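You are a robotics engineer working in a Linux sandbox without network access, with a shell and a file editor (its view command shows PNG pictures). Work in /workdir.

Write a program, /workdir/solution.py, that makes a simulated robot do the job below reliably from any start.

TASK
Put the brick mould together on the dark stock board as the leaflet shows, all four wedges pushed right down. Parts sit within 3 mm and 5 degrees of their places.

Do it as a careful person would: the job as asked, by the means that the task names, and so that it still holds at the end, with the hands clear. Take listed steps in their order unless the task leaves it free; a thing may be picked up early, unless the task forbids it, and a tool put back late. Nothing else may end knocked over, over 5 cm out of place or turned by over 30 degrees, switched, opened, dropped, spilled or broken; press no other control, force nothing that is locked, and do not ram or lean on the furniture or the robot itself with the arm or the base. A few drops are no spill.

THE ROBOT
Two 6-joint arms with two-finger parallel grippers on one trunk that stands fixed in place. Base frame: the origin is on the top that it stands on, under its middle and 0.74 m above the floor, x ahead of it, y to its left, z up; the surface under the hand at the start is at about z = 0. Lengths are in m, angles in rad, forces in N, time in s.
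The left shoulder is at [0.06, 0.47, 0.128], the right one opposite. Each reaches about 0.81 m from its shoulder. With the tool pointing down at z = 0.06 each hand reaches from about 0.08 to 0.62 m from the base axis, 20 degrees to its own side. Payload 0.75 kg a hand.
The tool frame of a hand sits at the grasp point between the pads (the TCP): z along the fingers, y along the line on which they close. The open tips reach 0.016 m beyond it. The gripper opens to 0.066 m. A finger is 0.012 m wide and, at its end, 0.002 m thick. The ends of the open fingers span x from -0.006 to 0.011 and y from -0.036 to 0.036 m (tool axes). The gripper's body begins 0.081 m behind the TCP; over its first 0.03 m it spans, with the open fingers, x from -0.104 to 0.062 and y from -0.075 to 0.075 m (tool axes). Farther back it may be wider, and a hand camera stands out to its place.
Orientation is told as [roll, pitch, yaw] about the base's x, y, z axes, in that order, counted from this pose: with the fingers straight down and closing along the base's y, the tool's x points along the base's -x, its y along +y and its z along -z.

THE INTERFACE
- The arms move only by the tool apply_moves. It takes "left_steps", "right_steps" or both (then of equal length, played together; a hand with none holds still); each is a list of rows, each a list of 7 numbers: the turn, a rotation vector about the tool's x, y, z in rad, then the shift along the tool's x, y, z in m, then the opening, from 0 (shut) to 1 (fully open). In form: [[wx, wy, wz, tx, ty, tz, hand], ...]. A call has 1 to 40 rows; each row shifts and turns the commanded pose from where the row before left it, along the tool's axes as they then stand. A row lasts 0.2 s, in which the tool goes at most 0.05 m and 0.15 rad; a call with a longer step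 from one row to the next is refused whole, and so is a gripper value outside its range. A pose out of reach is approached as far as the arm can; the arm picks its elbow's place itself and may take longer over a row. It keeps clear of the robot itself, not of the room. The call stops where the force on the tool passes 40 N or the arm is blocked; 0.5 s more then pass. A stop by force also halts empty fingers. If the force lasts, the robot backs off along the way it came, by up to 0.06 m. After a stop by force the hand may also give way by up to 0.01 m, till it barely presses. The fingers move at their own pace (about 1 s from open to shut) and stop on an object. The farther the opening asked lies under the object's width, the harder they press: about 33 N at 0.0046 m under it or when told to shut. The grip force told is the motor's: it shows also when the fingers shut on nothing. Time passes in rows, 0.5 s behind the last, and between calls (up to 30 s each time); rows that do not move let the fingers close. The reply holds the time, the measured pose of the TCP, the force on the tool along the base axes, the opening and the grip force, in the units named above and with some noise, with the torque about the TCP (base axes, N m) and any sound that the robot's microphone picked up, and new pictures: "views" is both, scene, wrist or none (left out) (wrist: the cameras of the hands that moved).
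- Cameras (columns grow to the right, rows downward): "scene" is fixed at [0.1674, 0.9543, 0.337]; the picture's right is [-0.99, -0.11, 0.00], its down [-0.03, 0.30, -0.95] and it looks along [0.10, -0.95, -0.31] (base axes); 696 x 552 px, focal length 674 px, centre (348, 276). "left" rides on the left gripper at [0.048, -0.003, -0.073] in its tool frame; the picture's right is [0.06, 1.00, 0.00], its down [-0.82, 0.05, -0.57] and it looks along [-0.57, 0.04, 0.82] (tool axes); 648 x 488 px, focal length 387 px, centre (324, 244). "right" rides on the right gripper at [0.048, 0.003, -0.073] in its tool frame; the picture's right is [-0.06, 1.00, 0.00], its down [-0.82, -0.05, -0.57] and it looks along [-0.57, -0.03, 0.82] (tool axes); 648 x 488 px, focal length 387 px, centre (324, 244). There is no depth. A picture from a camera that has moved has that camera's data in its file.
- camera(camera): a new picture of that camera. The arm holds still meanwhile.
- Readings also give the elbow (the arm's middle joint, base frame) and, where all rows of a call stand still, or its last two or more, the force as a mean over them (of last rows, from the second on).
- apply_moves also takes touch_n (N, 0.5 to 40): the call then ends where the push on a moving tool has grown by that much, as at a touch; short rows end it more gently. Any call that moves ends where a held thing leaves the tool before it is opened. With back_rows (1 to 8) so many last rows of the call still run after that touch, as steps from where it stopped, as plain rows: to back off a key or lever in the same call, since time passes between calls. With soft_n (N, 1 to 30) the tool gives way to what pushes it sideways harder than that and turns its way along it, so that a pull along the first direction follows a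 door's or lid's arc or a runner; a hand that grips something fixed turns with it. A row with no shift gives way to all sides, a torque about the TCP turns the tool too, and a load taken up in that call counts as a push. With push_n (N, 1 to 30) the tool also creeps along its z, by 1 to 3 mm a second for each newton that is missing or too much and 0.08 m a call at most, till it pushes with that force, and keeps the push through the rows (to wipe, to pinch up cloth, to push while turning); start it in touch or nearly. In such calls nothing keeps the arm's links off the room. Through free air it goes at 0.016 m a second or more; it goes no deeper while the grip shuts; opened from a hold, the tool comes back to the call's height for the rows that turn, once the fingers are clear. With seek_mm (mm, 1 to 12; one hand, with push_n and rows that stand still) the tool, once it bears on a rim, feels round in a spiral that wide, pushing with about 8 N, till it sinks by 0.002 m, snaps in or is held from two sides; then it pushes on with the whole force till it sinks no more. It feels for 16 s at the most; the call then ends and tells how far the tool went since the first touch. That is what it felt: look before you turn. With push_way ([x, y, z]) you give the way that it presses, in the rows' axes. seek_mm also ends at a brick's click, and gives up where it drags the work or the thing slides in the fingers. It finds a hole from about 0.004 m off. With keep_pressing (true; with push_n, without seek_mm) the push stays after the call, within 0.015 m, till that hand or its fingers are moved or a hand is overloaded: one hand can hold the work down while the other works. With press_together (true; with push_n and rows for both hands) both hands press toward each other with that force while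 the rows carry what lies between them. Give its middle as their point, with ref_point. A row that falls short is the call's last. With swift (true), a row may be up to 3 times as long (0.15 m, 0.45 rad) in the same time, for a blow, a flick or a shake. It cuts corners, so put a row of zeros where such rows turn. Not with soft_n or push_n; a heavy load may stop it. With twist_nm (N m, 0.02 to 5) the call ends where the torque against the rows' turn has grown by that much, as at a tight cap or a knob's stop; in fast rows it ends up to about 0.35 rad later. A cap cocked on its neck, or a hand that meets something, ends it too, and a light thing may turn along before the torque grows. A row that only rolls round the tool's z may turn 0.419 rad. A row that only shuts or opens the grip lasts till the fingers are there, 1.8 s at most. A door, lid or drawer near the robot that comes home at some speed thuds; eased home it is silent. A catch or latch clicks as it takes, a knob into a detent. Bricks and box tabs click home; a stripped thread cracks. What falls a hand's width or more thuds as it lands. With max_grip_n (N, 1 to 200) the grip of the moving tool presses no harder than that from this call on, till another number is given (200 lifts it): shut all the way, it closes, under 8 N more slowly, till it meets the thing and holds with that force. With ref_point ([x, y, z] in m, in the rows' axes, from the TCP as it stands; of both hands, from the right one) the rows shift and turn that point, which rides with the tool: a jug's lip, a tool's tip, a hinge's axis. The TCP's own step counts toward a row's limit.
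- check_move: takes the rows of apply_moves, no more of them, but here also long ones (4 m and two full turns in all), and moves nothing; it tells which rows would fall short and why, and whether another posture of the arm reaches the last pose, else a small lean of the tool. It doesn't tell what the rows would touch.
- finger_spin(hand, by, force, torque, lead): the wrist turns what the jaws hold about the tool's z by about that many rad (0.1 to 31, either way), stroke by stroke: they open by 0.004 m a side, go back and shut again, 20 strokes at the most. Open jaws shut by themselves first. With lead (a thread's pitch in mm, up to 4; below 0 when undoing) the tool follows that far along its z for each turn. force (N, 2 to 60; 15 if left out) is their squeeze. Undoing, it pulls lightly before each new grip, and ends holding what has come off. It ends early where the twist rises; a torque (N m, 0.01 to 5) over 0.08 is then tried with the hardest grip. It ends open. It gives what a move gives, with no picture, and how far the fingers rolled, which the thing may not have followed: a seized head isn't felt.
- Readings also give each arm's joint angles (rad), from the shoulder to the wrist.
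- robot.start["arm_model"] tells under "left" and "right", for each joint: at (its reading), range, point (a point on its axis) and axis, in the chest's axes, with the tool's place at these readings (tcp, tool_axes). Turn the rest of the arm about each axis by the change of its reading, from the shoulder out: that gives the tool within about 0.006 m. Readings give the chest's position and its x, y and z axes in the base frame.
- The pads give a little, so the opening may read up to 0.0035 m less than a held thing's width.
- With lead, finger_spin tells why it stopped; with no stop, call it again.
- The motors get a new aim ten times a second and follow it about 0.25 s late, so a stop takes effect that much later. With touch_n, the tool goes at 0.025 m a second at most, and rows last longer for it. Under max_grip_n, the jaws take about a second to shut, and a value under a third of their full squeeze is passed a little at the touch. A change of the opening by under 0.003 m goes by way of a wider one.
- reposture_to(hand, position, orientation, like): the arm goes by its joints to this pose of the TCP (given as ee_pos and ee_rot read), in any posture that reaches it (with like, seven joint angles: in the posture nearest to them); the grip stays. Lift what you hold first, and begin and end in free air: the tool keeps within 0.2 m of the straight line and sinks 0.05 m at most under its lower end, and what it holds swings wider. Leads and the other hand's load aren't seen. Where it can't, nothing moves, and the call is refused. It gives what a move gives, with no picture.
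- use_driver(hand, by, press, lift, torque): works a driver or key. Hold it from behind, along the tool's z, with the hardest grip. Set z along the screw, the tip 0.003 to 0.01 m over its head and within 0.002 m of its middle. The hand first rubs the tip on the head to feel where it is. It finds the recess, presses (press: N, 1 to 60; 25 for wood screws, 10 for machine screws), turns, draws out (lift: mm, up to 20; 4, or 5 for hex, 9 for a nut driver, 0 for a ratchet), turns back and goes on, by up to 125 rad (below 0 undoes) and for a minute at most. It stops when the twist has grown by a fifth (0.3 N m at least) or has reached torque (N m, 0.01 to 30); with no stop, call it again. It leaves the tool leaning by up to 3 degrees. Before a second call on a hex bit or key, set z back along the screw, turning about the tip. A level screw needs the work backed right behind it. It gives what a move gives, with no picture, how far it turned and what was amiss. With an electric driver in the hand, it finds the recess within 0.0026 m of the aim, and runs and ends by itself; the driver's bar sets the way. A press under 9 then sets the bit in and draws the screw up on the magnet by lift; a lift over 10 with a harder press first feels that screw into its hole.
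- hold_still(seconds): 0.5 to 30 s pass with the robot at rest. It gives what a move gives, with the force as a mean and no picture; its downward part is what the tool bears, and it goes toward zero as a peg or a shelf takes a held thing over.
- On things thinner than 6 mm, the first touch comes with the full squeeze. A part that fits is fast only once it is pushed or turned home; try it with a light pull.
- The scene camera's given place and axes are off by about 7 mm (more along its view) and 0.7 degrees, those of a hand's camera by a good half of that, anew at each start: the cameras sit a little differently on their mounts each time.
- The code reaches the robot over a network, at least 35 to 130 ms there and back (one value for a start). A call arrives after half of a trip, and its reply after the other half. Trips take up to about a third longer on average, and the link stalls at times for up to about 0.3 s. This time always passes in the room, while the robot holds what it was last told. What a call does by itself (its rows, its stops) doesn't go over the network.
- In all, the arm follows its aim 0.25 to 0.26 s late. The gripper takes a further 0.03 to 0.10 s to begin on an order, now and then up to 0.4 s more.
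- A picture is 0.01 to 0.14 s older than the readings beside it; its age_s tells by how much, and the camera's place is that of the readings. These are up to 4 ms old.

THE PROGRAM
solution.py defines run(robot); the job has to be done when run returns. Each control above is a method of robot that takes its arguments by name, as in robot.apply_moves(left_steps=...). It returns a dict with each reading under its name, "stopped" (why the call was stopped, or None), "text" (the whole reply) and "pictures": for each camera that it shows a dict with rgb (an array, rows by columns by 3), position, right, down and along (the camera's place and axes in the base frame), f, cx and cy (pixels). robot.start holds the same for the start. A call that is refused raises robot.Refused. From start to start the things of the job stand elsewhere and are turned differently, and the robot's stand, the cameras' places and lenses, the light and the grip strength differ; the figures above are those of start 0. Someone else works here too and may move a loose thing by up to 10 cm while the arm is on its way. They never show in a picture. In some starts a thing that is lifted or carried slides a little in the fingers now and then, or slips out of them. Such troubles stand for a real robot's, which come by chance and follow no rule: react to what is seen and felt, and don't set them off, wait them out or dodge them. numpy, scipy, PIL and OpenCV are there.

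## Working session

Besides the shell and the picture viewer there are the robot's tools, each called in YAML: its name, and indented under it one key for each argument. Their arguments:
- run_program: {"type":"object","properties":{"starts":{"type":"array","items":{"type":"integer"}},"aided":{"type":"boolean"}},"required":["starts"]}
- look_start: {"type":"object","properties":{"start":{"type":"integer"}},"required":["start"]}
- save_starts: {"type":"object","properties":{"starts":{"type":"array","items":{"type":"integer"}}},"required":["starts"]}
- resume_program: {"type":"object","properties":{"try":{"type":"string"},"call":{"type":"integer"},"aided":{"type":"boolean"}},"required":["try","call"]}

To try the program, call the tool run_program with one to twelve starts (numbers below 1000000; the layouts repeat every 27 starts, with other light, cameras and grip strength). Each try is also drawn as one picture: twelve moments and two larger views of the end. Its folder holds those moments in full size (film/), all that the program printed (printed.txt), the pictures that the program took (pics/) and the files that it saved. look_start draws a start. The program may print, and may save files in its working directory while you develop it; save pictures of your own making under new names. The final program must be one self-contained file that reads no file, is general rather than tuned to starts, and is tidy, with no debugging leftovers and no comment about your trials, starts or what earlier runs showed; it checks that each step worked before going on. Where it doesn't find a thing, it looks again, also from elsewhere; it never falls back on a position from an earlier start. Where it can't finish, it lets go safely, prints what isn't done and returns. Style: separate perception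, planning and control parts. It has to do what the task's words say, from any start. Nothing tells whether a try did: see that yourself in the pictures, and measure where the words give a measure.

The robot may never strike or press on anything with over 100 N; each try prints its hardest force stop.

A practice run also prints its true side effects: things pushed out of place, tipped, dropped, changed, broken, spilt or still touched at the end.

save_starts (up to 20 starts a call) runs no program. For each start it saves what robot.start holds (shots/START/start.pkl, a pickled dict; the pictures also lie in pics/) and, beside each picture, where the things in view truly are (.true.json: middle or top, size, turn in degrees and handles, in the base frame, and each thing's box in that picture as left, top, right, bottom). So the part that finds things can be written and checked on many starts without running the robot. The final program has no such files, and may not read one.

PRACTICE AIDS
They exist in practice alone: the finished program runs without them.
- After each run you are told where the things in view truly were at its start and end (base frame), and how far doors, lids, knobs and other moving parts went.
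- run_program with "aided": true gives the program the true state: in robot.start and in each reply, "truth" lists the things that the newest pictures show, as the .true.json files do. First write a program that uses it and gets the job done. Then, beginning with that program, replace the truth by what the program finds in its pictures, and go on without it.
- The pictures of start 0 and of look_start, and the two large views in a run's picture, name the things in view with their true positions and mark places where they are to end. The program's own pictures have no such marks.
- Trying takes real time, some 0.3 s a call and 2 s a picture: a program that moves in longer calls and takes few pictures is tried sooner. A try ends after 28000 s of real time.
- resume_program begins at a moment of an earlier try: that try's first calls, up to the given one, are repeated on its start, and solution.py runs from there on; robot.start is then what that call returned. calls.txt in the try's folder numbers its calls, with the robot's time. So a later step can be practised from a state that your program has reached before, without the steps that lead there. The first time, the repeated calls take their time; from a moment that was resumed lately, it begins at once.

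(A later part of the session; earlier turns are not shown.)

```bash
cd /workdir; ls; ls runs | tail -20; wc -l src/*.py; cat src/m6_job.py
```

```text
dev
out
pics
runs
shots
solution.py
src
start0
tools
019_start41
019_start43
019_start47
019_start48
020_start42
020_start43
020_start44
020_start46
020_start53
020_start56
020_start64
020_start75
021_start30
021_start32
021_start34
021_start38
021_start46
021_start56
021_start74
021_start75
  105 src/m0_geometry.py
  153 src/m1a_solids.py
   23 src/m1b_parts.py
   51 src/m2a_linkage.py
   30 src/m2b_hand.py
   39 src/m3a_calibration.py
  233 src/m3b_view.py
  109 src/m3c_fit.py
  153 src/m3d_find.py
  183 src/m3e_scene.py
  312 src/m4_plan.py
  173 src/m5_control.py
  277 src/m6_job.py
 1841 total
# ======================================================================================
# The job
# ======================================================================================

# Postures of the left arm; the right one mirrors them. Together they see the whole table.
SURVEY = [(-1.02, 0.02, 0.95, 0, 2.02, 0.5), (-0.77, 0.28, 0.8, 0, 1.51, 1.77), (0.1, 0.09, 0.89, 0, 1.93, 2.51),
          (-0.26, 0.1, 0.84, 0, 2.08, 1.19), (0.19, -0.38, 1.62, 0, 2.06, 0.25),
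          (-0.47, -0.48, 1.69, 0, 1.99, -1.02), (-0.07, 0.55, 0.42, 0, 2.0, -2.46)]
PARKED = (0, -0.25, 1.5, 0, 1.89, 0)
BRISK, CAREFUL, SLOW, CREEPING = 0.03, 0.02, 0.01, 0.003
PATIENCE, MOST_STEPS = 16, 30


class Job:
    def __init__(self, robot):
        self.rig = Rig(robot)
        self.arms = self.rig.arms
        self.scene = Scene([arm.linkage.shoulder for arm in self.arms])
        self.chance = np.random.default_rng(0)
        self.surveys, self.stale, self.transfer = 0, True, NO_TRANSFER

    def survey(self):
        """Both arms picture the whole table, each time from other places."""
        shots = []
        for arm in self.arms:
            self.park(arm)
            arm.opening = FULL_GAP
        for posture in SURVEY:
            change = self.chance.uniform(-1, 1, 6) * (0.05, 0, 0, 0, 0.08, 0.4) * bool(self.surveys)
            paths = {arm: joint_path(arm, [arm.q, arm.own_side(posture + change)], 0.04) for arm in self.arms}
            reply = self.rig.follow(paths, look=True)
            shots += [self.rig.shot(arm, reply) for arm in self.arms]
        self.rig.follow({arm: joint_path(arm, [arm.q, arm.own_side(PARKED)], 0.04) for arm in self.arms})
        self.surveys += 1
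        if not self.scene.board:
            for arm in self.arms:
                calibration = arm.calibration
                pictures = [shot.picture for shot in shots if shot.calibration is calibration]
                calibration.mount = find_mount(pictures, arm.gap, calibration.mount)
                calibration.colour_cast = colour_cast(pictures)
        views = [View(shot) for shot in shots]
        if not self.scene.board and not find_board(views, self.scene):
            raise Setback("the board is not to be seen")
        take_stock(views, self.scene)
        self.stale = False
        DEV.surveyed(self, views)  #DEV

    def travel(self, arm, goal):
        """Takes the arm to a posture by a way that keeps clear of everything."""
        obstacles = self.scene.without(arm.held) + [arm.partner.body]
        corners = plan_route(self.scene, arm, arm.q, goal, max(arm.gap, arm.opening), obstacles, arm.load)
        if corners is None:
            raise Setback("no clear way was found")
        self.rig.follow({arm: joint_path(arm, corners, CAREFUL if arm.held else BRISK)})
        if not arm.held:
            arm.calibration.slop = np.zeros(6)

    def park(self, arm):
        if self.scene.board and np.abs(arm.q - arm.own_side(PARKED)).max() > 0.1:
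            self.travel(arm, arm.own_side(PARKED))

    def sight(self, arm, thing, slop, reaches):
        """Measures a loose thing from where the arm is, and notices what has been moved."""
        view, before = self.rig.look(arm), thing.pose
        share = register(view, self.scene, slop, reaches, thing, leeway(thing, self.scene.things))
        lost = set(strays(view, self.scene)) | ({thing} if share < 0.5 else set())
        DEV.saw(self, "sight", arm, view, thing, before)  #DEV
        if lost:
            self.scene.forget(lost)
            self.transfer = NO_TRANSFER
            find_missing([view], self.scene, before[:2, 3] - 0.25, before[:2, 3] + 0.25, 0.6)
            raise Setback("something has been moved")

    def sight_held(self, arm, slop, reaches):
        """Measures how the part sits in the fingers, and where the hand is."""
        shot, thing = self.rig.shot(arm, self.rig.follow({arm: []}, look=True, free=False)), arm.held
        before = thing.pose  #DEV
        view = find_in_hand(shot, self.scene, thing, slop, reaches)
        DEV.saw(self, "held", arm, view or View(shot), thing, before)  #DEV
        if not view:
            raise Mishap(f"the {thing.kind} is not to be seen in the hand")
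        arm.grip = inverse(arm.tool) @ thing.pose

    def pick(self, arm, thing, grip):
        part = PARTS[thing.kind]

        def short_by(distance):
            return backed(thing.pose @ inverse(grip), distance)

        self.park(arm.partner)
        arm.opening = part.opening
        self.travel(arm, arm.calibration.joints(short_by(LOOKING_DISTANCE)))
        self.sight(arm, thing, MOVED_ARM, (14, 8, 4, 3))
        self.rig.line(arm, short_by(35 * MM), SLOW)
        self.sight(arm, thing, STEADY_ARM, (8, 4, 3))
        for distance in (10 * MM, 4 * MM, 0):
            self.rig.steer(arm, short_by(distance), PAD, 5 * MM)
            if difference(arm.tool, short_by(distance))[2] > 6 * MM:
                raise Setback("the fingers met something on their way")
        print("   grasp miss", (difference(arm.tool, short_by(0)) * 1e3).round(1))  #DEV
        self.rig.set_fingers(arm, 0)
        if not -5 * MM < arm.gap - part.width < 2 * MM:
            raise Mishap(f"the fingers did not close on the {thing.kind}")
        arm.held, arm.grip = thing, between_pads(inverse(arm.tool) @ thing.pose, grip)
        self.rig.line(arm, raised(arm.tool, lift_height(thing)), SLOW)
        self.sight_held(arm, MOVED_ARM, (12, 8, 4, 3))

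    def align(self, arm, seat, height):
        """Brings the held part to rest at this height over its seat."""
        for attempt in range(4):
            self.rig.settle(arm, raised(seat @ inverse(arm.grip), height))
            miss = sideways_miss(arm.held, seat)
            print(f"   align {attempt} miss {miss * 1e3:.1f} dz {(arm.held.pose[2, 3] - seat[2, 3] - height) * 1e3:.1f}")  #DEV
            if miss < (0.7 + 0.2 * attempt) * MM:
                return

    def wiggle(self, arm, seat, height):
        """Works the held part to and fro, mostly across its width, while it is pressed to this height."""
        along = 0 if arm.held.kind == "yoke" else 3 * MM
        sways = [np.sin(k * np.pi / 20) * np.array([along * np.cos(k * np.pi / 4), 4.5 * MM * np.sin(k * np.pi / 4), 0])
                 for k in range(1, 21)]
        path = [arm.calibration.joints(seat @ pose(sway + UP * height) @ inverse(arm.grip)) for sway in sways]
        self.rig.follow({arm: path}, free=False)

    def sink(self, arm, seat, height):
        """Moves the held part towards this height over its seat, and tells the height it got to."""
        key = moved(arm.grip, arm.held.shape.low * UP)
        self.rig.steer(arm, raised(seat @ inverse(arm.grip), height), key, CREEPING, free=False)
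        print(f"   lower {height * 1e3:.0f} at {height_over(arm.held, seat) * 1e3:.1f} miss {sideways_miss(arm.held, seat) * 1e3:.1f}", DEV.force(arm))  #DEV
        return height_over(arm.held, seat)

    def enter(self, arm, seat):
        """Lets the held part a little way into its guides. One that catches shifts in the fingers."""
        entry = PARTS[arm.held.kind].entry
        if self.sink(arm, seat, entry - 7 * MM) > entry - 4.5 * MM:
            self.sink(arm, seat, entry - 10 * MM)
        expected = arm.held.pose
        self.sight_held(arm, STEADY_ARM, (8, 4, 3))
        return np.linalg.norm(difference(expected, arm.held.pose)[:3]) < 3 * MM

    def lower(self, arm, seat):
        """Lets the held part down into its seat and presses it home. Tells whether it got there."""
        kind, part = arm.held.kind, PARTS[arm.held.kind]
        heights = list(np.arange(part.entry - 7 * MM, 3 * MM, -0.025))
        if len(heights) > 1:
            if not self.enter(arm, seat):
                return False
            del heights[0]
        for height in heights + [-part.press]:
            left, allowed = self.sink(arm, seat, height), height + 5.5 * MM if height > 0 else 1.5 * MM
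            if left > allowed or kind == "yoke" and left > -0.5 * MM:
                self.wiggle(arm, seat, left - 7 * MM)
                print(f"   wiggled at {height_over(arm.held, seat) * 1e3:.1f} miss {sideways_miss(arm.held, seat) * 1e3:.1f}", DEV.force(arm))  #DEV
                if height_over(arm.held, seat) > allowed:
                    return False
        return True

    def let_go(self, arm):
        """Stops pressing, opens the fingers and draws back to where the thing can be seen."""
        thing = arm.held
        self.rig.line(arm, arm.tool, SLOW, free=False)
        arm.held = None
        self.rig.set_fingers(arm, min(FULL_GAP, PARTS[thing.kind].width + 0.014))
        self.rig.line(arm, backed(arm.tool, LOOKING_DISTANCE), SLOW)

    def put(self, arm, place):
        thing, kind, part = arm.held, place[0], PARTS[place[0]]
        cost, seat = best_seat(self.scene, arm, place, arm.grip, self.scene.without(thing), arm.q[5])
        if cost == np.inf:
            raise Setback(f"the {kind} cannot be put in as it is held")
        self.travel(arm, arm.calibration.joints(raised(seat @ inverse(arm.grip), part.hover)))
        self.sight_held(arm, MOVED_ARM, (12, 8, 4, 3))
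        DEV.checkpoint(self)  #DEV
        for _ in range(4):
            seat = nearest_seat(kind, self.scene.seat(place), thing.pose)
            self.rig.line(arm, raised(seat @ inverse(arm.grip), part.entry + 12 * MM), SLOW)
            self.sight_held(arm, STEADY_ARM, (6, 4, 3))
            seat = nearest_seat(kind, self.scene.seat(place), thing.pose)
            self.align(arm, seat, part.entry + 8 * MM)
            if self.lower(arm, seat):
                break
        else:
            raise Setback(f"the {kind} will not go in")
        self.let_go(arm)
        thing.pose = seat
        view = self.rig.look(arm)
        share = register(view, self.scene, MOVED_ARM, (8, 4, 3), thing, LET_GO)
        DEV.saw(self, "placed", arm, view, thing, seat)  #DEV
        if share < 0.4:
            raise Mishap(f"the {kind} is not to be seen in its place")
        if not self.scene.accept(thing):
            raise Setback(f"the {kind} is not right in its place")

    def set_down(self, arm, spot):
        """Puts the held part down on the table in this pose."""
        thing = arm.held
        self.travel(arm, arm.calibration.joints(raised(spot @ inverse(arm.grip), PARTS[thing.kind].hover)))
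        self.sight_held(arm, MOVED_ARM, (12, 8, 4, 3))
        self.rig.line(arm, raised(spot @ inverse(arm.grip), 15 * MM), SLOW)
        self.align(arm, spot, 10 * MM)
        self.rig.steer(arm, raised(spot @ inverse(arm.grip), -3 * MM), PAD, CREEPING, free=False)
        self.let_go(arm)
        thing.pose = spot
        self.sight(arm, thing, MOVED_ARM, (12, 8, 4, 3))

    def recover(self):
        """Brings the hands up into free air, and sets down what they still hold."""
        for arm in self.arms:
            if arm.held and arm.gap < PARTS[arm.held.kind].width - 6 * MM:
                self.scene.forget([arm.held])
                arm.held, self.stale = None, True
            if not arm.held and not arm.opening:
                self.rig.set_fingers(arm, min(FULL_GAP, arm.gap + 0.014))
            if arm.tool[2, 3] < 0.17:
                self.rig.line(arm, reachable_above(arm, 0.19), SLOW)
        for arm in (arm for arm in self.arms if arm.held):
            _, spot = plan_set_down(self.scene, arm, arm.held, arm.grip)
            if spot is None:
                raise Setback(f"there is no room to set the {arm.held.kind} down")
            self.set_down(arm, spot)

    def advance(self, kind):
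        """Puts a part of this kind in, or moves a thing so that this can be done."""
        _, arm, thing, grip, goal, place = self.transfer = plan_next(self.scene, self.arms, kind)
        if not arm:
            raise Mishap(f"no {kind} is to be seen within reach")
        DEV.planned(self.transfer)  #DEV
        self.pick(arm, thing, grip)
        if place:
            self.put(arm, place)
        else:
            self.set_down(arm, goal)
        self.transfer = NO_TRANSFER

    def work(self):
        """Does all that is left to do, and looks the finished mould over."""
        for _ in range(MOST_STEPS):
            DEV.checkpoint(self)  #DEV
            if self.stale or any(map(self.scene.missing, PARTS)) and self.surveys < 2:
                self.survey()
            elif self.scene.left_to_do:
                self.advance(self.scene.left_to_do[0])
                self.stale = not self.scene.left_to_do
            else:
                return

    def withdraw(self):
        """Lowers anything still held onto what lies under it, and takes the hands away."""
        for arm in self.arms:
            with contextlib.suppress(Setback):
                if arm.held:
                    self.rig.line(arm, raised(arm.tool, -room_below(self.scene, arm.held)), SLOW, free=False)
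                    self.let_go(arm)
                self.park(arm)

    def run(self):
        for attempt in range(PATIENCE + 1):
            try:
                if attempt:
                    self.recover()
                if attempt < PATIENCE:
                    self.work()
                break
            except Setback as setback:
                print("Setback:", setback)
                self.stale |= isinstance(setback, Mishap)
                if self.transfer.arm:
                    self.transfer.arm.failed_grips.append(self.transfer.grip)
                self.transfer = NO_TRANSFER
        self.withdraw()
        left = self.scene.left_to_do
        print("Not done, still to be put in: " + ", ".join(left) if left else "Done: the mould is together.")


def run(robot):
    return DEV.run(robot)  #DEV
    Job(robot).run()
```

```bash
cd /workdir; cat src/m3e_scene.py; cat src/m1b_parts.py
```

```text
STOCK = {"side": 2, "end": 2, "holder": 2, "yoke": 2, "frog": 1, "wedge": 4}
BOLTED = spreads((30, 30, 0.1), 0.01)
UNTOUCHED = spreads((1.5, 1.5, 0.1), (0.05, 0.05, 1))
GUIDED = spreads((0.7, 0.7, 0.2), (0.5, 0.5, 0.4))
GRIPPED = spreads((3, 0.4, 3), (1.5, 4, 1))
SLID = spreads((10, 0.5, 10), (2, 15, 1.5))
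LET_GO = spreads(2.5, 2.5)
MOVED_ARM = spreads(1.5, 0.35)


class Scene:
    """What stands on the table. Placed maps (kind, number of the place) to the part that is there."""

    def __init__(self, shoulders):
        self.fixtures = [Thing("pole", np.eye(4))] + [Thing("foot", pose((x, y, 0))) for x, y, _ in shoulders]
        self.board, self.leaflets, self.loose, self.placed = None, [], [], {}

    @property
    def things(self):
        return self.fixtures + [self.board] * bool(self.board) + self.leaflets + self.movables

    @property
    def movables(self):
        return self.loose + list(self.placed.values())

    @property
    def left_to_do(self):
        return [kind for kind in PARTS for _ in self.free_places(kind)]

    def loose_ones(self, kind):
        return [thing for thing in self.loose if thing.kind == kind]

    def without(self, *things):
        return [thing for thing in self.things if thing not in things]

    def foreseen(self, kind):
        """The scene as it will be when the turn of this kind of part has come."""
        earlier, later = list(itertools.takewhile(lambda other: other != kind, PARTS)), copy.copy(self)
        later.loose = [thing for thing in self.loose if thing.kind not in earlier]
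        later.placed = self.placed | {place: Thing(other, self.design(place))
                                      for other in earlier for place in self.free_places(other)}
        return later

    def missing(self, kind):
        return STOCK[kind] - sum(thing.kind == kind for thing in self.movables)

    def free_places(self, kind):
        return [(kind, number) for number in range(PARTS[kind].count) if (kind, number) not in self.placed]

    def design(self, place):
        return self.board.pose @ design_places(place[0])[place[1]]

    def seat(self, place):
        """Where a part has to go, given where the parts that take it have come to lie."""
        kind, number = place
        design = self.design(place)
        if kind == "wedge" and ("yoke", number // 2) in self.placed:
            yoke = self.placed["yoke", number // 2].pose
            hole = min(moved(yoke, np.array([(79.55, 0, 34), (-79.55, 0, 34)]) * MM),
                       key=lambda point: np.linalg.norm(point - design[:3, 3]))
            return flat_pose(*hole[:2], design[2, 3], wrapped(yaw_of(yoke), np.pi))
        if kind in ("end", "yoke") and not self.free_places("side"):
            along = moved(inverse(self.board.pose), design[:3, 3])[1]
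            far, near = (moved(self.placed["side", k].pose, np.array([sign * along, 0, 0.08]))
                         for k, sign in enumerate((1, -1)))
            return flat_pose(*(far + near)[:2] / 2, design[2, 3], np.arctan2(*(far - near)[1::-1]))
        return design

    def accept(self, thing):
        """Counts a loose part as placed if it sits right in a free place. Tells whether it does."""
        for place in self.free_places(thing.kind) if thing.kind in PARTS else ():
            seat = nearest_seat(thing.kind, self.seat(place), thing.pose)
            step = np.abs(difference(seat, thing.pose))
            if sideways_miss(thing, seat) < 4 * MM and step[2] < 3.5 * MM and step[3:].max() < 0.07:
                thing.pose = flat_pose(*thing.pose[:2, 3], seat[2, 3], yaw_of(thing.pose))
                self.loose.remove(thing)
                self.placed[place] = thing
                return True
        return False

    def forget(self, things):
        self.loose = [thing for thing in self.loose if thing not in things]
        self.placed = {place: thing for place, thing in self.placed.items() if thing not in things}

    def room(self, points):
        """How far the points keep from the walls that may stand beside and behind the table."""
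        x, y = (points[:, :2] - self.board.pose[:2, 3]).T
        return min(0.43 - x.max(), 0.74 - np.abs(y).max())


def find_board(views, scene):
    """Finds the board and calibrates the arms on it. Tells whether both cameras bear it out."""
    evidence = Evidence(views, (0.1, -0.45), (0.6, 0.45, 0.04), 2 * CELL)
    calibrations = list(dict.fromkeys(view.calibration for view in views))
    for _, frame in evidence.weigh([]).candidates(templates("board")[0], 3):
        board = Thing("board", frame)
        for calibration in calibrations:
            calibration.values[:] = 0
        for view in views:
            view.slop[:] = 0
            view.place()
        groups = [best_views([view for view in views if view.calibration is calibration], board, 4)
                  for calibration in calibrations]
        if all(groups):
            fit(sum(groups, []), [board], [Unknown(board, BOLTED)], (40, 30, 20, 14, 8, 5, 3),
                slop=STEADY_ARM, calibrate=True)
            for view in views:
                view.place()
            print("board", board.pose[:2, 3].round(4), [round(support(group, [board], board)[0], 2) for group in groups])  #DEV
            if all(support(group, [board], board)[0] > 0.5 for group in groups):
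                scene.board = board
                return True
    return False


def find_leaflet(views, scene):
    evidence = Evidence(views, (0.42, -0.55), (0.86, 0.55, 0.27), 2 * CELL)
    scene.leaflets = find(views, evidence, scene.fixtures + [scene.board], "leaflet", 1, 0.08) or scene.leaflets


def find_missing(views, scene, low, high, least):
    """Looks for whatever is missing between two corners of the table."""
    if any(map(scene.missing, STOCK)):
        evidence = Evidence(views, low, (*high, 0.085))
        for kind in filter(scene.missing, STOCK):
            scene.loose += find(views, evidence, scene.things, kind, scene.missing(kind), least)


def borne_out(views, scene, thing, least):
    """Whether a thing is where it is thought to be. A placed part gets the benefit of the doubt."""
    share, visible = support(best_views(views, thing, 6), scene.things, thing)
    return share > least or thing not in scene.loose and (share > 0.15 or visible < 50)


def take_stock(views, scene):
    """Brings the scene and the arms' calibration in line with views of the whole table."""
    find_leaflet(views, scene)
    for least, reaches in ((0.25, (8, 5, 3)), (0.5, (3, 2))):
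        scene.forget([thing for thing in scene.movables if not borne_out(views, scene, thing, least)])
        find_missing(views, scene, (-0.02, -0.72), (0.72, 0.72), least)
        unknowns = ([Unknown(thing, leeway(thing, scene.things)) for thing in scene.loose]
                    + [Unknown(thing, GUIDED) for thing in scene.placed.values()])
        fit(views, scene.things, unknowns + [Unknown(scene.board, BOLTED)] * (not scene.placed), reaches,
            [scene.board] * bool(scene.placed), STEADY_ARM, calibrate=True)
    for thing in list(scene.loose):
        scene.accept(thing)


def register(view, scene, slop, reaches, focus, spread, carried=False):
    """Fits one view: the camera to all that it shows, and the thing in focus with more leeway."""
    others = [thing for thing in scene.movables if thing is not focus and best_views([view], thing, 1)]
    unknowns = [Unknown(thing, UNTOUCHED if thing in scene.loose else GUIDED) for thing in others]
    fit([view], scene.things, unknowns + [Unknown(focus, spread, view if carried else None)], reaches,
        [scene.board], slop)
    view.calibration.slop = view.slop
    return support([view], scene.things, focus)[0]


def find_in_hand(shot, scene, thing, slop, reaches):
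    """Fits the held thing, more widely if it has slid. Returns the view if it bears the thing out."""
    expected, best = thing.pose, (0.4, None, thing.pose)
    for spread, searches in ((GRIPPED, reaches), (SLID, (60, 40, 25, 15, 8, 4, 3))):
        view, thing.pose = View(shot), expected
        share = register(view, scene, slop, searches, thing, spread, carried=True)
        best = max(best, (share, view, thing.pose), key=lambda option: option[0])
        if share > 0.7:
            break
    _, view, thing.pose = best
    if view:
        view.calibration.slop = view.slop
    return view


def in_plain_view(view, things, thing):
    pixels, depth = view.project(thing.outline + 0.2 * (thing.centre - thing.outline))
    met = view.cast(things, pixels)[1][:, 0] == things.index(thing)
    return (met & view.shows(pixels) & (depth > 0.02) & (depth < 0.35)).mean() > 0.5


def strays(view, scene):
    """The loose things that ought to be in plain view but are not."""
    return [thing for thing in scene.loose if in_plain_view(view, scene.things, thing)
            and support([view], scene.things, thing)[0] < 0.2]
Part = collections.namedtuple("Part", "count symmetry width opening grip_height entry hover press")

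# In the leaflet's order. The entry is how far above its seat a part first meets what guides it,
# the hover how far above its seat it arrives, and the press how far below it the hand aims.
PARTS = {
    "frog": Part(1, 2, 52 * MM, 66 * MM, 7.5 * MM, 11 * MM, 40 * MM, 4 * MM),
    "side": Part(2, 1, 18 * MM, 36 * MM, 64 * MM, 12 * MM, 55 * MM, 4 * MM),
    "end": Part(2, 2, 16 * MM, 34 * MM, 65 * MM, 82 * MM, 100 * MM, 4 * MM),
    "yoke": Part(2, 2, 23 * MM, 40 * MM, 37.5 * MM, 5 * MM, 55 * MM, 4 * MM),
    "wedge": Part(4, 4, 20 * MM, 38 * MM, 51.5 * MM, 42 * MM, 60 * MM, 7 * MM),
}


def design_places(kind):
    """The places of all the parts of a kind, in the board's frame."""
    places = {"frog": [(0, 0, 32, 90)],
              "side": [(63.5 * x, 0, 20, 90 * x) for x in (1, -1)],
              "end": [(0, 123 * y, 20, 0) for y in (1, -1)],
              "yoke": [(0, 158.5 * y, 67, 0) for y in (1, -1)],
              "wedge": [(79.5 * x, 158.5 * y, 61, 0) for y in (1, -1) for x in (1, -1)]}
    return [flat_pose(x * MM, y * MM, z * MM, np.radians(yaw)) for x, y, z, yaw in places[kind]]
```

```bash
cd /workdir; cat src/m0_geometry.py src/m1a_solids.py src/m3c_fit.py
```

```text
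"""Puts the brick mould together on its stock board.

The order is the leaflet's: frog block, sides, ends, yokes, wedges. Every pose is measured by
fitting solid models to the edges in the hand cameras' pictures; the board, which is bolted down,
also serves to calibrate the arms. The file has five parts: geometry, perception, planning,
control, and the job itself. Lengths are in metres unless a name or comment says millimetres.
"""
import collections
import contextlib
import copy
import functools
import itertools
import operator

import cv2
import numpy as np
from scipy.optimize import linear_sum_assignment
from scipy.spatial import ConvexHull, cKDTree
from scipy.spatial.transform import Rotation

# ======================================================================================
# Geometry: poses, solids, the parts and their places, the arms' linkage
# ======================================================================================

MM = 1e-3
UP = np.array([0.0, 0.0, 1.0])
FINGERS_DOWN = np.diag([-1.0, 1.0, -1.0])
HANDS = ("left", "right")


def rotation(vector):
    return cv2.Rodrigues(np.asarray(vector, float))[0]


def rotation_vector(matrix):
    return Rotation.from_matrix(matrix).as_rotvec()


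def pose(position=(0, 0, 0), axes=None):
    """A 4x4 pose."""
    out = np.eye(4)
    out[:3, 3] = position
    if axes is not None:
        out[:3, :3] = axes
    return out


def flat_pose(x, y, z, yaw):
    return pose((x, y, z), rotation((0, 0, yaw)))


def inverse(frame):
    return pose(-frame[:3, :3].T @ frame[:3, 3], frame[:3, :3].T)


def moved(frame, points):
    return points @ frame[:3, :3].T + frame[:3, 3]


def nudged(frame, step):
    """The frame shifted by step[:3] and turned by step[3:], both in its own axes."""
    return frame @ pose(step[:3], rotation(step[3:]))


def difference(frame, other):
    """The step that nudges frame onto other."""
    step = inverse(frame) @ other
    return np.r_[step[:3, 3], rotation_vector(step[:3, :3])]


def shifted(frame, shift):
    return pose(frame[:3, 3] + shift, frame[:3, :3])


def raised(frame, height):
    return shifted(frame, UP * height)


def backed(tool, distance):
    return shifted(tool, -distance * tool[:3, 2])


def yaw_of(frame):
    return np.arctan2(frame[1, 0], frame[0, 0])


def tilt_of(frame):
    return np.arccos(np.clip(frame[2, 2], -1, 1))


def wrapped(angle, period=2 * np.pi):
    return (angle + period / 2) % period - period / 2


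def blend(first, last, share):
    """The pose that lies this share of the way along the straight line from first to last."""
    turn = rotation_vector(first[:3, :3].T @ last[:3, :3])
    return pose(first[:3, 3] + share * (last[:3, 3] - first[:3, 3]),
                first[:3, :3] @ rotation(share * turn))


def tool_pose(position, roll=0.0, pitch=0.0, yaw=0.0):
    return pose(position, Rotation.from_euler("xyz", (roll, pitch, yaw)).as_matrix() @ FINGERS_DOWN)


TABLE, WOOD, GREY, RED, BLUE, YELLOW, VAGUE = range(7)


class Shape:
    """A body of convex solids, each given as (corners in millimetres, colour).

    A VAGUE solid hides and obstructs like any other, but its edges are not looked for.
    """

    def __init__(self, solids):
        self.colours = np.array([colour for _, colour in solids])
        self.corners = np.vstack([corners for corners, _ in solids]) * MM
        self.low, self.high = self.corners.min(0), self.corners.max(0)
        hulls = [self._hull(corners * MM) for corners, _ in solids]
        self.planes = np.tile([0.0, 0.0, 0.0, -1.0], (len(hulls), max(len(p) for p, _ in hulls), 1))
        samples = []
        for solid, (planes, edges) in enumerate(hulls):
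            self.planes[solid, :len(planes)] = planes
            for first, last, faces in edges:
                length = np.linalg.norm(last - first)
                if length > 2.5 * MM:
                    count = max(1, round(min(length / (2 * MM), 10 + length / (4 * MM))))
                    samples += [np.r_[first + (last - first) * (k + 0.5) / count,
                                      (last - first) / length, length / count, solid, faces]
                                for k in range(count)]
        samples = np.array(samples)
        self.edge_points, self.edge_ways = samples[:, :3], samples[:, 3:6]
        self.edge_steps, self.edge_owners = samples[:, 6], samples[:, 7:].astype(int)
        self.outline = spread_out(np.vstack([self.corners, self.edge_points]), 12 * MM)

    @staticmethod
    def _hull(corners):
        planes = []
        for plane in ConvexHull(corners).equations:
            if not any(np.abs(plane - known).max() < 1e-6 for known in planes):
                planes.append(plane)
        planes = np.array(planes)
        on = np.abs(corners @ planes[:, :3].T + planes[:, 3]) < 1e-7
        edges = []
        for a, b in itertools.combinations(range(len(planes)), 2):
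            shared = corners[on[:, a] & on[:, b]]
            if len(shared) >= 2:
                along = shared @ np.cross(planes[a, :3], planes[b, :3])
                edges.append((shared[along.argmin()], shared[along.argmax()], (a, b)))
        return planes, edges

    def cast(self, origin, rays):
        """For each ray, how far along it the body is first met, on which solid and which face."""
        depth = np.full(len(rays), np.inf)
        solid, face = np.zeros((2, len(rays)), int)
        with np.errstate(all="ignore"):
            a, b = (self.low - origin) / rays, (self.high - origin) / rays
            near = np.nonzero(np.maximum(np.minimum(a, b).max(1), 0) <= np.maximum(a, b).min(1))[0]
            if len(near):
                slope = np.tensordot(rays[near], self.planes[..., :3], (1, 2))
                reach = -(self.planes[..., :3] @ origin + self.planes[..., 3]) / slope
                entries = np.where(slope < 0, reach, -np.inf)
                entry = entries.max(2)
                entry[(entry > np.where(slope >= 0, reach, np.inf).min(2)) | (entry <= 0)] = np.inf
                first, rows = entry.argmin(1), np.arange(len(near))
                depth[near], solid[near] = entry[rows, first], first
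                face[near] = entries[rows, first].argmax(1)
        return depth, solid, face

    def solid_distances(self, points):
        """A lower bound of each point's distance from each solid; negative inside."""
        return (np.tensordot(points, self.planes[..., :3], (1, 2)) + self.planes[..., 3]).max(2)

    def distance(self, points, far=0.06):
        """The least distance of the points from the body, at most far."""
        near = points[np.maximum(self.low - points, points - self.high).max(1) < far]
        return min(far, self.solid_distances(near).min()) if len(near) else far


def spread_out(points, spacing):
    """A subset of the points, earlier ones first, no two of them closer than the spacing."""
    kept = []
    while len(points):
        kept.append(points[0])
        points = points[np.linalg.norm(points - points[0], axis=1) > spacing]
    return np.array(kept)


def loft(*levels):
    """The corners of rectangles (z, x, y); x and y are each a range or a half width."""
    def ends(extent):
        return extent if isinstance(extent, tuple) else (-extent, extent)
    return np.array([(a, b, z) for z, x, y in levels for a in ends(x) for b in ends(y)], float)


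def box(x, y, z):
    return loft((z[0], x, y), (z[1], x, y))


def prism(sides, centre, *rings):
    angles = np.arange(sides) * 2 * np.pi / sides
    return np.array([(centre[0] + radius * np.cos(a), centre[1] + radius * np.sin(a), z)
                     for z, radius in rings for a in angles])


def mirrored(corners, colour, xs=(1, -1), ys=(1,)):
    return [(corners * [x, y, 1], colour) for x in xs for y in ys]


def board_solids():
    cleat = loft((20, (73.3, 84), (60, 120)), (28, (73.3, 84), (60, 120)),
                 (31, (75.5, 84), (60, 120)))
    stop = loft((20, (51.5, 75.5), (176, 186)), (28, (51.5, 75.5), (176, 186)),
                (31, (51.5, 75.5), (178.1, 186)))
    return [(box(99.4, 189.4, (0, 20)), WOOD),
            (loft((20, 54, 114), (30, 54, 114), (32, 52.8, 112.8)), GREY),
            *mirrored(cleat, WOOD, ys=(1, -1)), *mirrored(stop, WOOD, ys=(1, -1)),
            *mirrored(prism(6, (90.2, 30), (20, 5.75), (24.5, 5.75)), GREY, ys=(1, -1)),
            *mirrored(prism(6, (0, 50), (32, 4), (42, 2.5)), VAGUE, xs=(1,), ys=(1, -1))]


def side_solids():
    """The grooves are in the face towards +y."""
    solids = [*mirrored(box((146, 175), 9, (0, 77.5)), WOOD),
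              *mirrored(box((171.2, 175), 9, (77.5, 82)), WOOD)]
    for z, flare, colour in (((0, 80.5), 0, WOOD), ((80.5, 82), 1.15, GREY)):
        solids += [(box(146, (-9, 3.05), z), colour),
                   (loft((z[0], 114.6, (3.05, 9)), (z[1], 114.6 - flare, (3.05, 9))), colour),
                   *mirrored(loft((z[0], (131.6, 146), (3.05, 9)),
                                  (z[1], (131.6 + flare, 146), (3.05, 9))), colour)]
    return solids


def yoke_solids():
    plate = (30.5, 36.2)
    return [(box(73.5, 11.5, plate), BLUE), (box(40, 11.5, (36.2, 43)), BLUE),
            *mirrored(box((73.5, 85.6), (6.3, 11.5), plate), BLUE, ys=(1, -1)),
            *mirrored(box((85.6, 91.5), 11.5, plate), BLUE),
            *mirrored(box((86, 91.5), 11.5, (0, 30.5)), BLUE)]


SHAPES = {
    "board": Shape(board_solids()),
    "frog": Shape([(loft((0, 80, 26), (11, 80, 26), (20, 70, 16)), RED),
                   *mirrored(box((40.8, 59.2), 9.2, (19, 20.05)), YELLOW)]),
    "side": Shape(side_solids()),
    "end": Shape([(loft((0, 58, 6.5), (2, 60, 8), (80.65, 60, 8)), WOOD),
                  (box(60, 8, (80.65, 82)), GREY)]),
    "yoke": Shape(yoke_solids()),
    "wedge": Shape([(loft((42.2, 10, 10), (60, 10, 10), (62, 8.2, 8.2)), YELLOW),
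                    (loft((0, 2.8, 2.8), (25, 5.6, 5.6), (42.2, 5.85, 5.85)), WOOD)]),
    "holder": Shape([(box(49.5, 22, (0, 48)), WOOD)]),
    "leaflet": Shape([(loft((0, 96, 210), (264, (42, 44), 210)), GREY)]),
    "foot": Shape([(prism(8, (0, 0), (0, 108), (22, 108)), VAGUE),
                   (prism(8, (0, 0), (22, 82), (170, 82)), VAGUE)]),
    "pole": Shape([(prism(8, (0, 0), (0, 62), (70, 62)), VAGUE),
                   (loft((70, 32, 32), (600, (-150, -90), 32)), VAGUE)]),
}
class Thing:
    def __init__(self, kind, frame, shape=None):
        self.kind, self.shape, self.pose = kind, shape or SHAPES[kind], frame

    @property
    def centre(self):
        return moved(self.pose, (self.shape.low + self.shape.high) / 2)

    @property
    def corners(self):
        return moved(self.pose, self.shape.corners)

    @property
    def outline(self):
        return moved(self.pose, self.shape.outline)

    def distance(self, points, far=0.06):
        return self.shape.distance(moved(inverse(self.pose), points), far)


def spreads(shift, turn):
    """Six spreads from millimetres and degrees, each one number or three."""
    return np.r_[np.broadcast_to(shift, 3) * MM, np.radians(np.broadcast_to(turn, 3))]


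STANDING = spreads((15, 15, 0.1), (0.05, 0.05, 15))
TUMBLED = spreads((15, 15, 5), (6, 6, 15))
STEADY_ARM = spreads(0.8, 0.15)


class Unknown:
    """A thing whose pose may differ from the present one by these spreads about a pivot.

    The pivot is the thing's middle with the base's axes or, if the thing is carried by the hand
    whose view is given, the point between the pads with the tool's axes.
    """

    def __init__(self, thing, spread, carrier=None):
        self.thing, self.spread, self.carrier, self.step = thing, spread, carrier, np.zeros(6)
        self.anchor = pose(PAD if carrier else thing.centre)
        self.offset = inverse(self.pivot) @ thing.pose

    @property
    def pivot(self):
        return nudged(self.carrier.tool @ self.anchor if self.carrier else self.anchor, self.step)

    def place(self):
        self.thing.pose = self.pivot @ self.offset


def fit(views, things, unknowns, reaches, landmarks=(), slop=None, calibrate=False):
    """Moves the unknown things, and the cameras by their slop, till the edges match the pictures.

    The search for each edge narrows through the reaches, in pixels. Landmarks stay where they are.
    """
    calibrations = list(dict.fromkeys(view.calibration for view in views)) if calibrate else []
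    blocks = ([(unknown, unknown.step, 0, unknown.spread) for unknown in unknowns]
              + [(view, view.slop, view.slop.copy(), slop) for view in views if slop is not None]
              + [(calibration, calibration.values, 0, calibration.SPREAD) for calibration in calibrations])
    ends = np.cumsum([len(values) for _, values, _, _ in blocks])
    columns = {owner: slice(end - len(values), end) for (owner, values, _, _), end in zip(blocks, ends)}
    wanted = [unknown.thing for unknown in unknowns] + list(landmarks)
    for reach in reaches:
        rows = [fit_rows(Edges(view, things, wanted), things, unknowns, columns, ends[-1], reach)
                for view in views]
        step = robust_step(*(np.concatenate(part) for part in zip(*rows)),
                           np.concatenate([values - mean for _, values, mean, _ in blocks]),
                           np.concatenate([spread for _, _, _, spread in blocks]))
        for owner, values, _, _ in blocks:
            values += step[columns[owner]]
        for moving in (*views, *unknowns):
            moving.place()


def fit_rows(edges, things, unknowns, columns, width, reach):
    """One view's share of a fit: slopes, misses, weights and the scale of a tolerable miss."""
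    view = edges.view
    misses, sure = edges.search(reach)
    gradients = view.gradients(edges.points, edges.normals)
    slopes = np.zeros((len(misses), width))
    by_tool = -levers(view.tool, edges.points, gradients)
    if view in columns:
        slopes[:, columns[view]] = by_tool
    if view.calibration in columns:
        by_value = by_tool @ view.calibration.slopes(view.q)
        by_value[:, -1] = ((edges.pixels - view.centre) * edges.normals).sum(1)
        slopes[:, columns[view.calibration]] = by_value
    for unknown in unknowns:
        own = edges.thing == things.index(unknown.thing)
        slopes[own, columns[unknown]] = levers(unknown.pivot, edges.points[own], gradients[own])
        if unknown.carrier in columns:
            slopes[own, columns[unknown.carrier]] += levers(
                unknown.carrier.tool, edges.points[own], gradients[own])
    scales = np.maximum(np.hypot(0.7, 0.25 * MM * view.focal / edges.depth), reach / 2.5)
    found = sure > 0
    weights = sure * edges.trust(reach) / scales ** 2
    return slopes[found], misses[found], weights[found], scales[found]


def support(views, things, thing):
    """The share of a thing's edges that the pictures bear out, and how many should be visible."""
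    borne = total = 0.0
    for view in views:
        edges = Edges(view, things, [thing])
        misses, sure = edges.search(3)
        near = np.abs(misses) < np.hypot(1.2, 0.5 * MM * view.focal / edges.depth)
        borne += (np.minimum(2 * sure, 1) * near) @ edges.trust(9)
        total += edges.trust(9).sum()
    return borne / (total + 3), total
```

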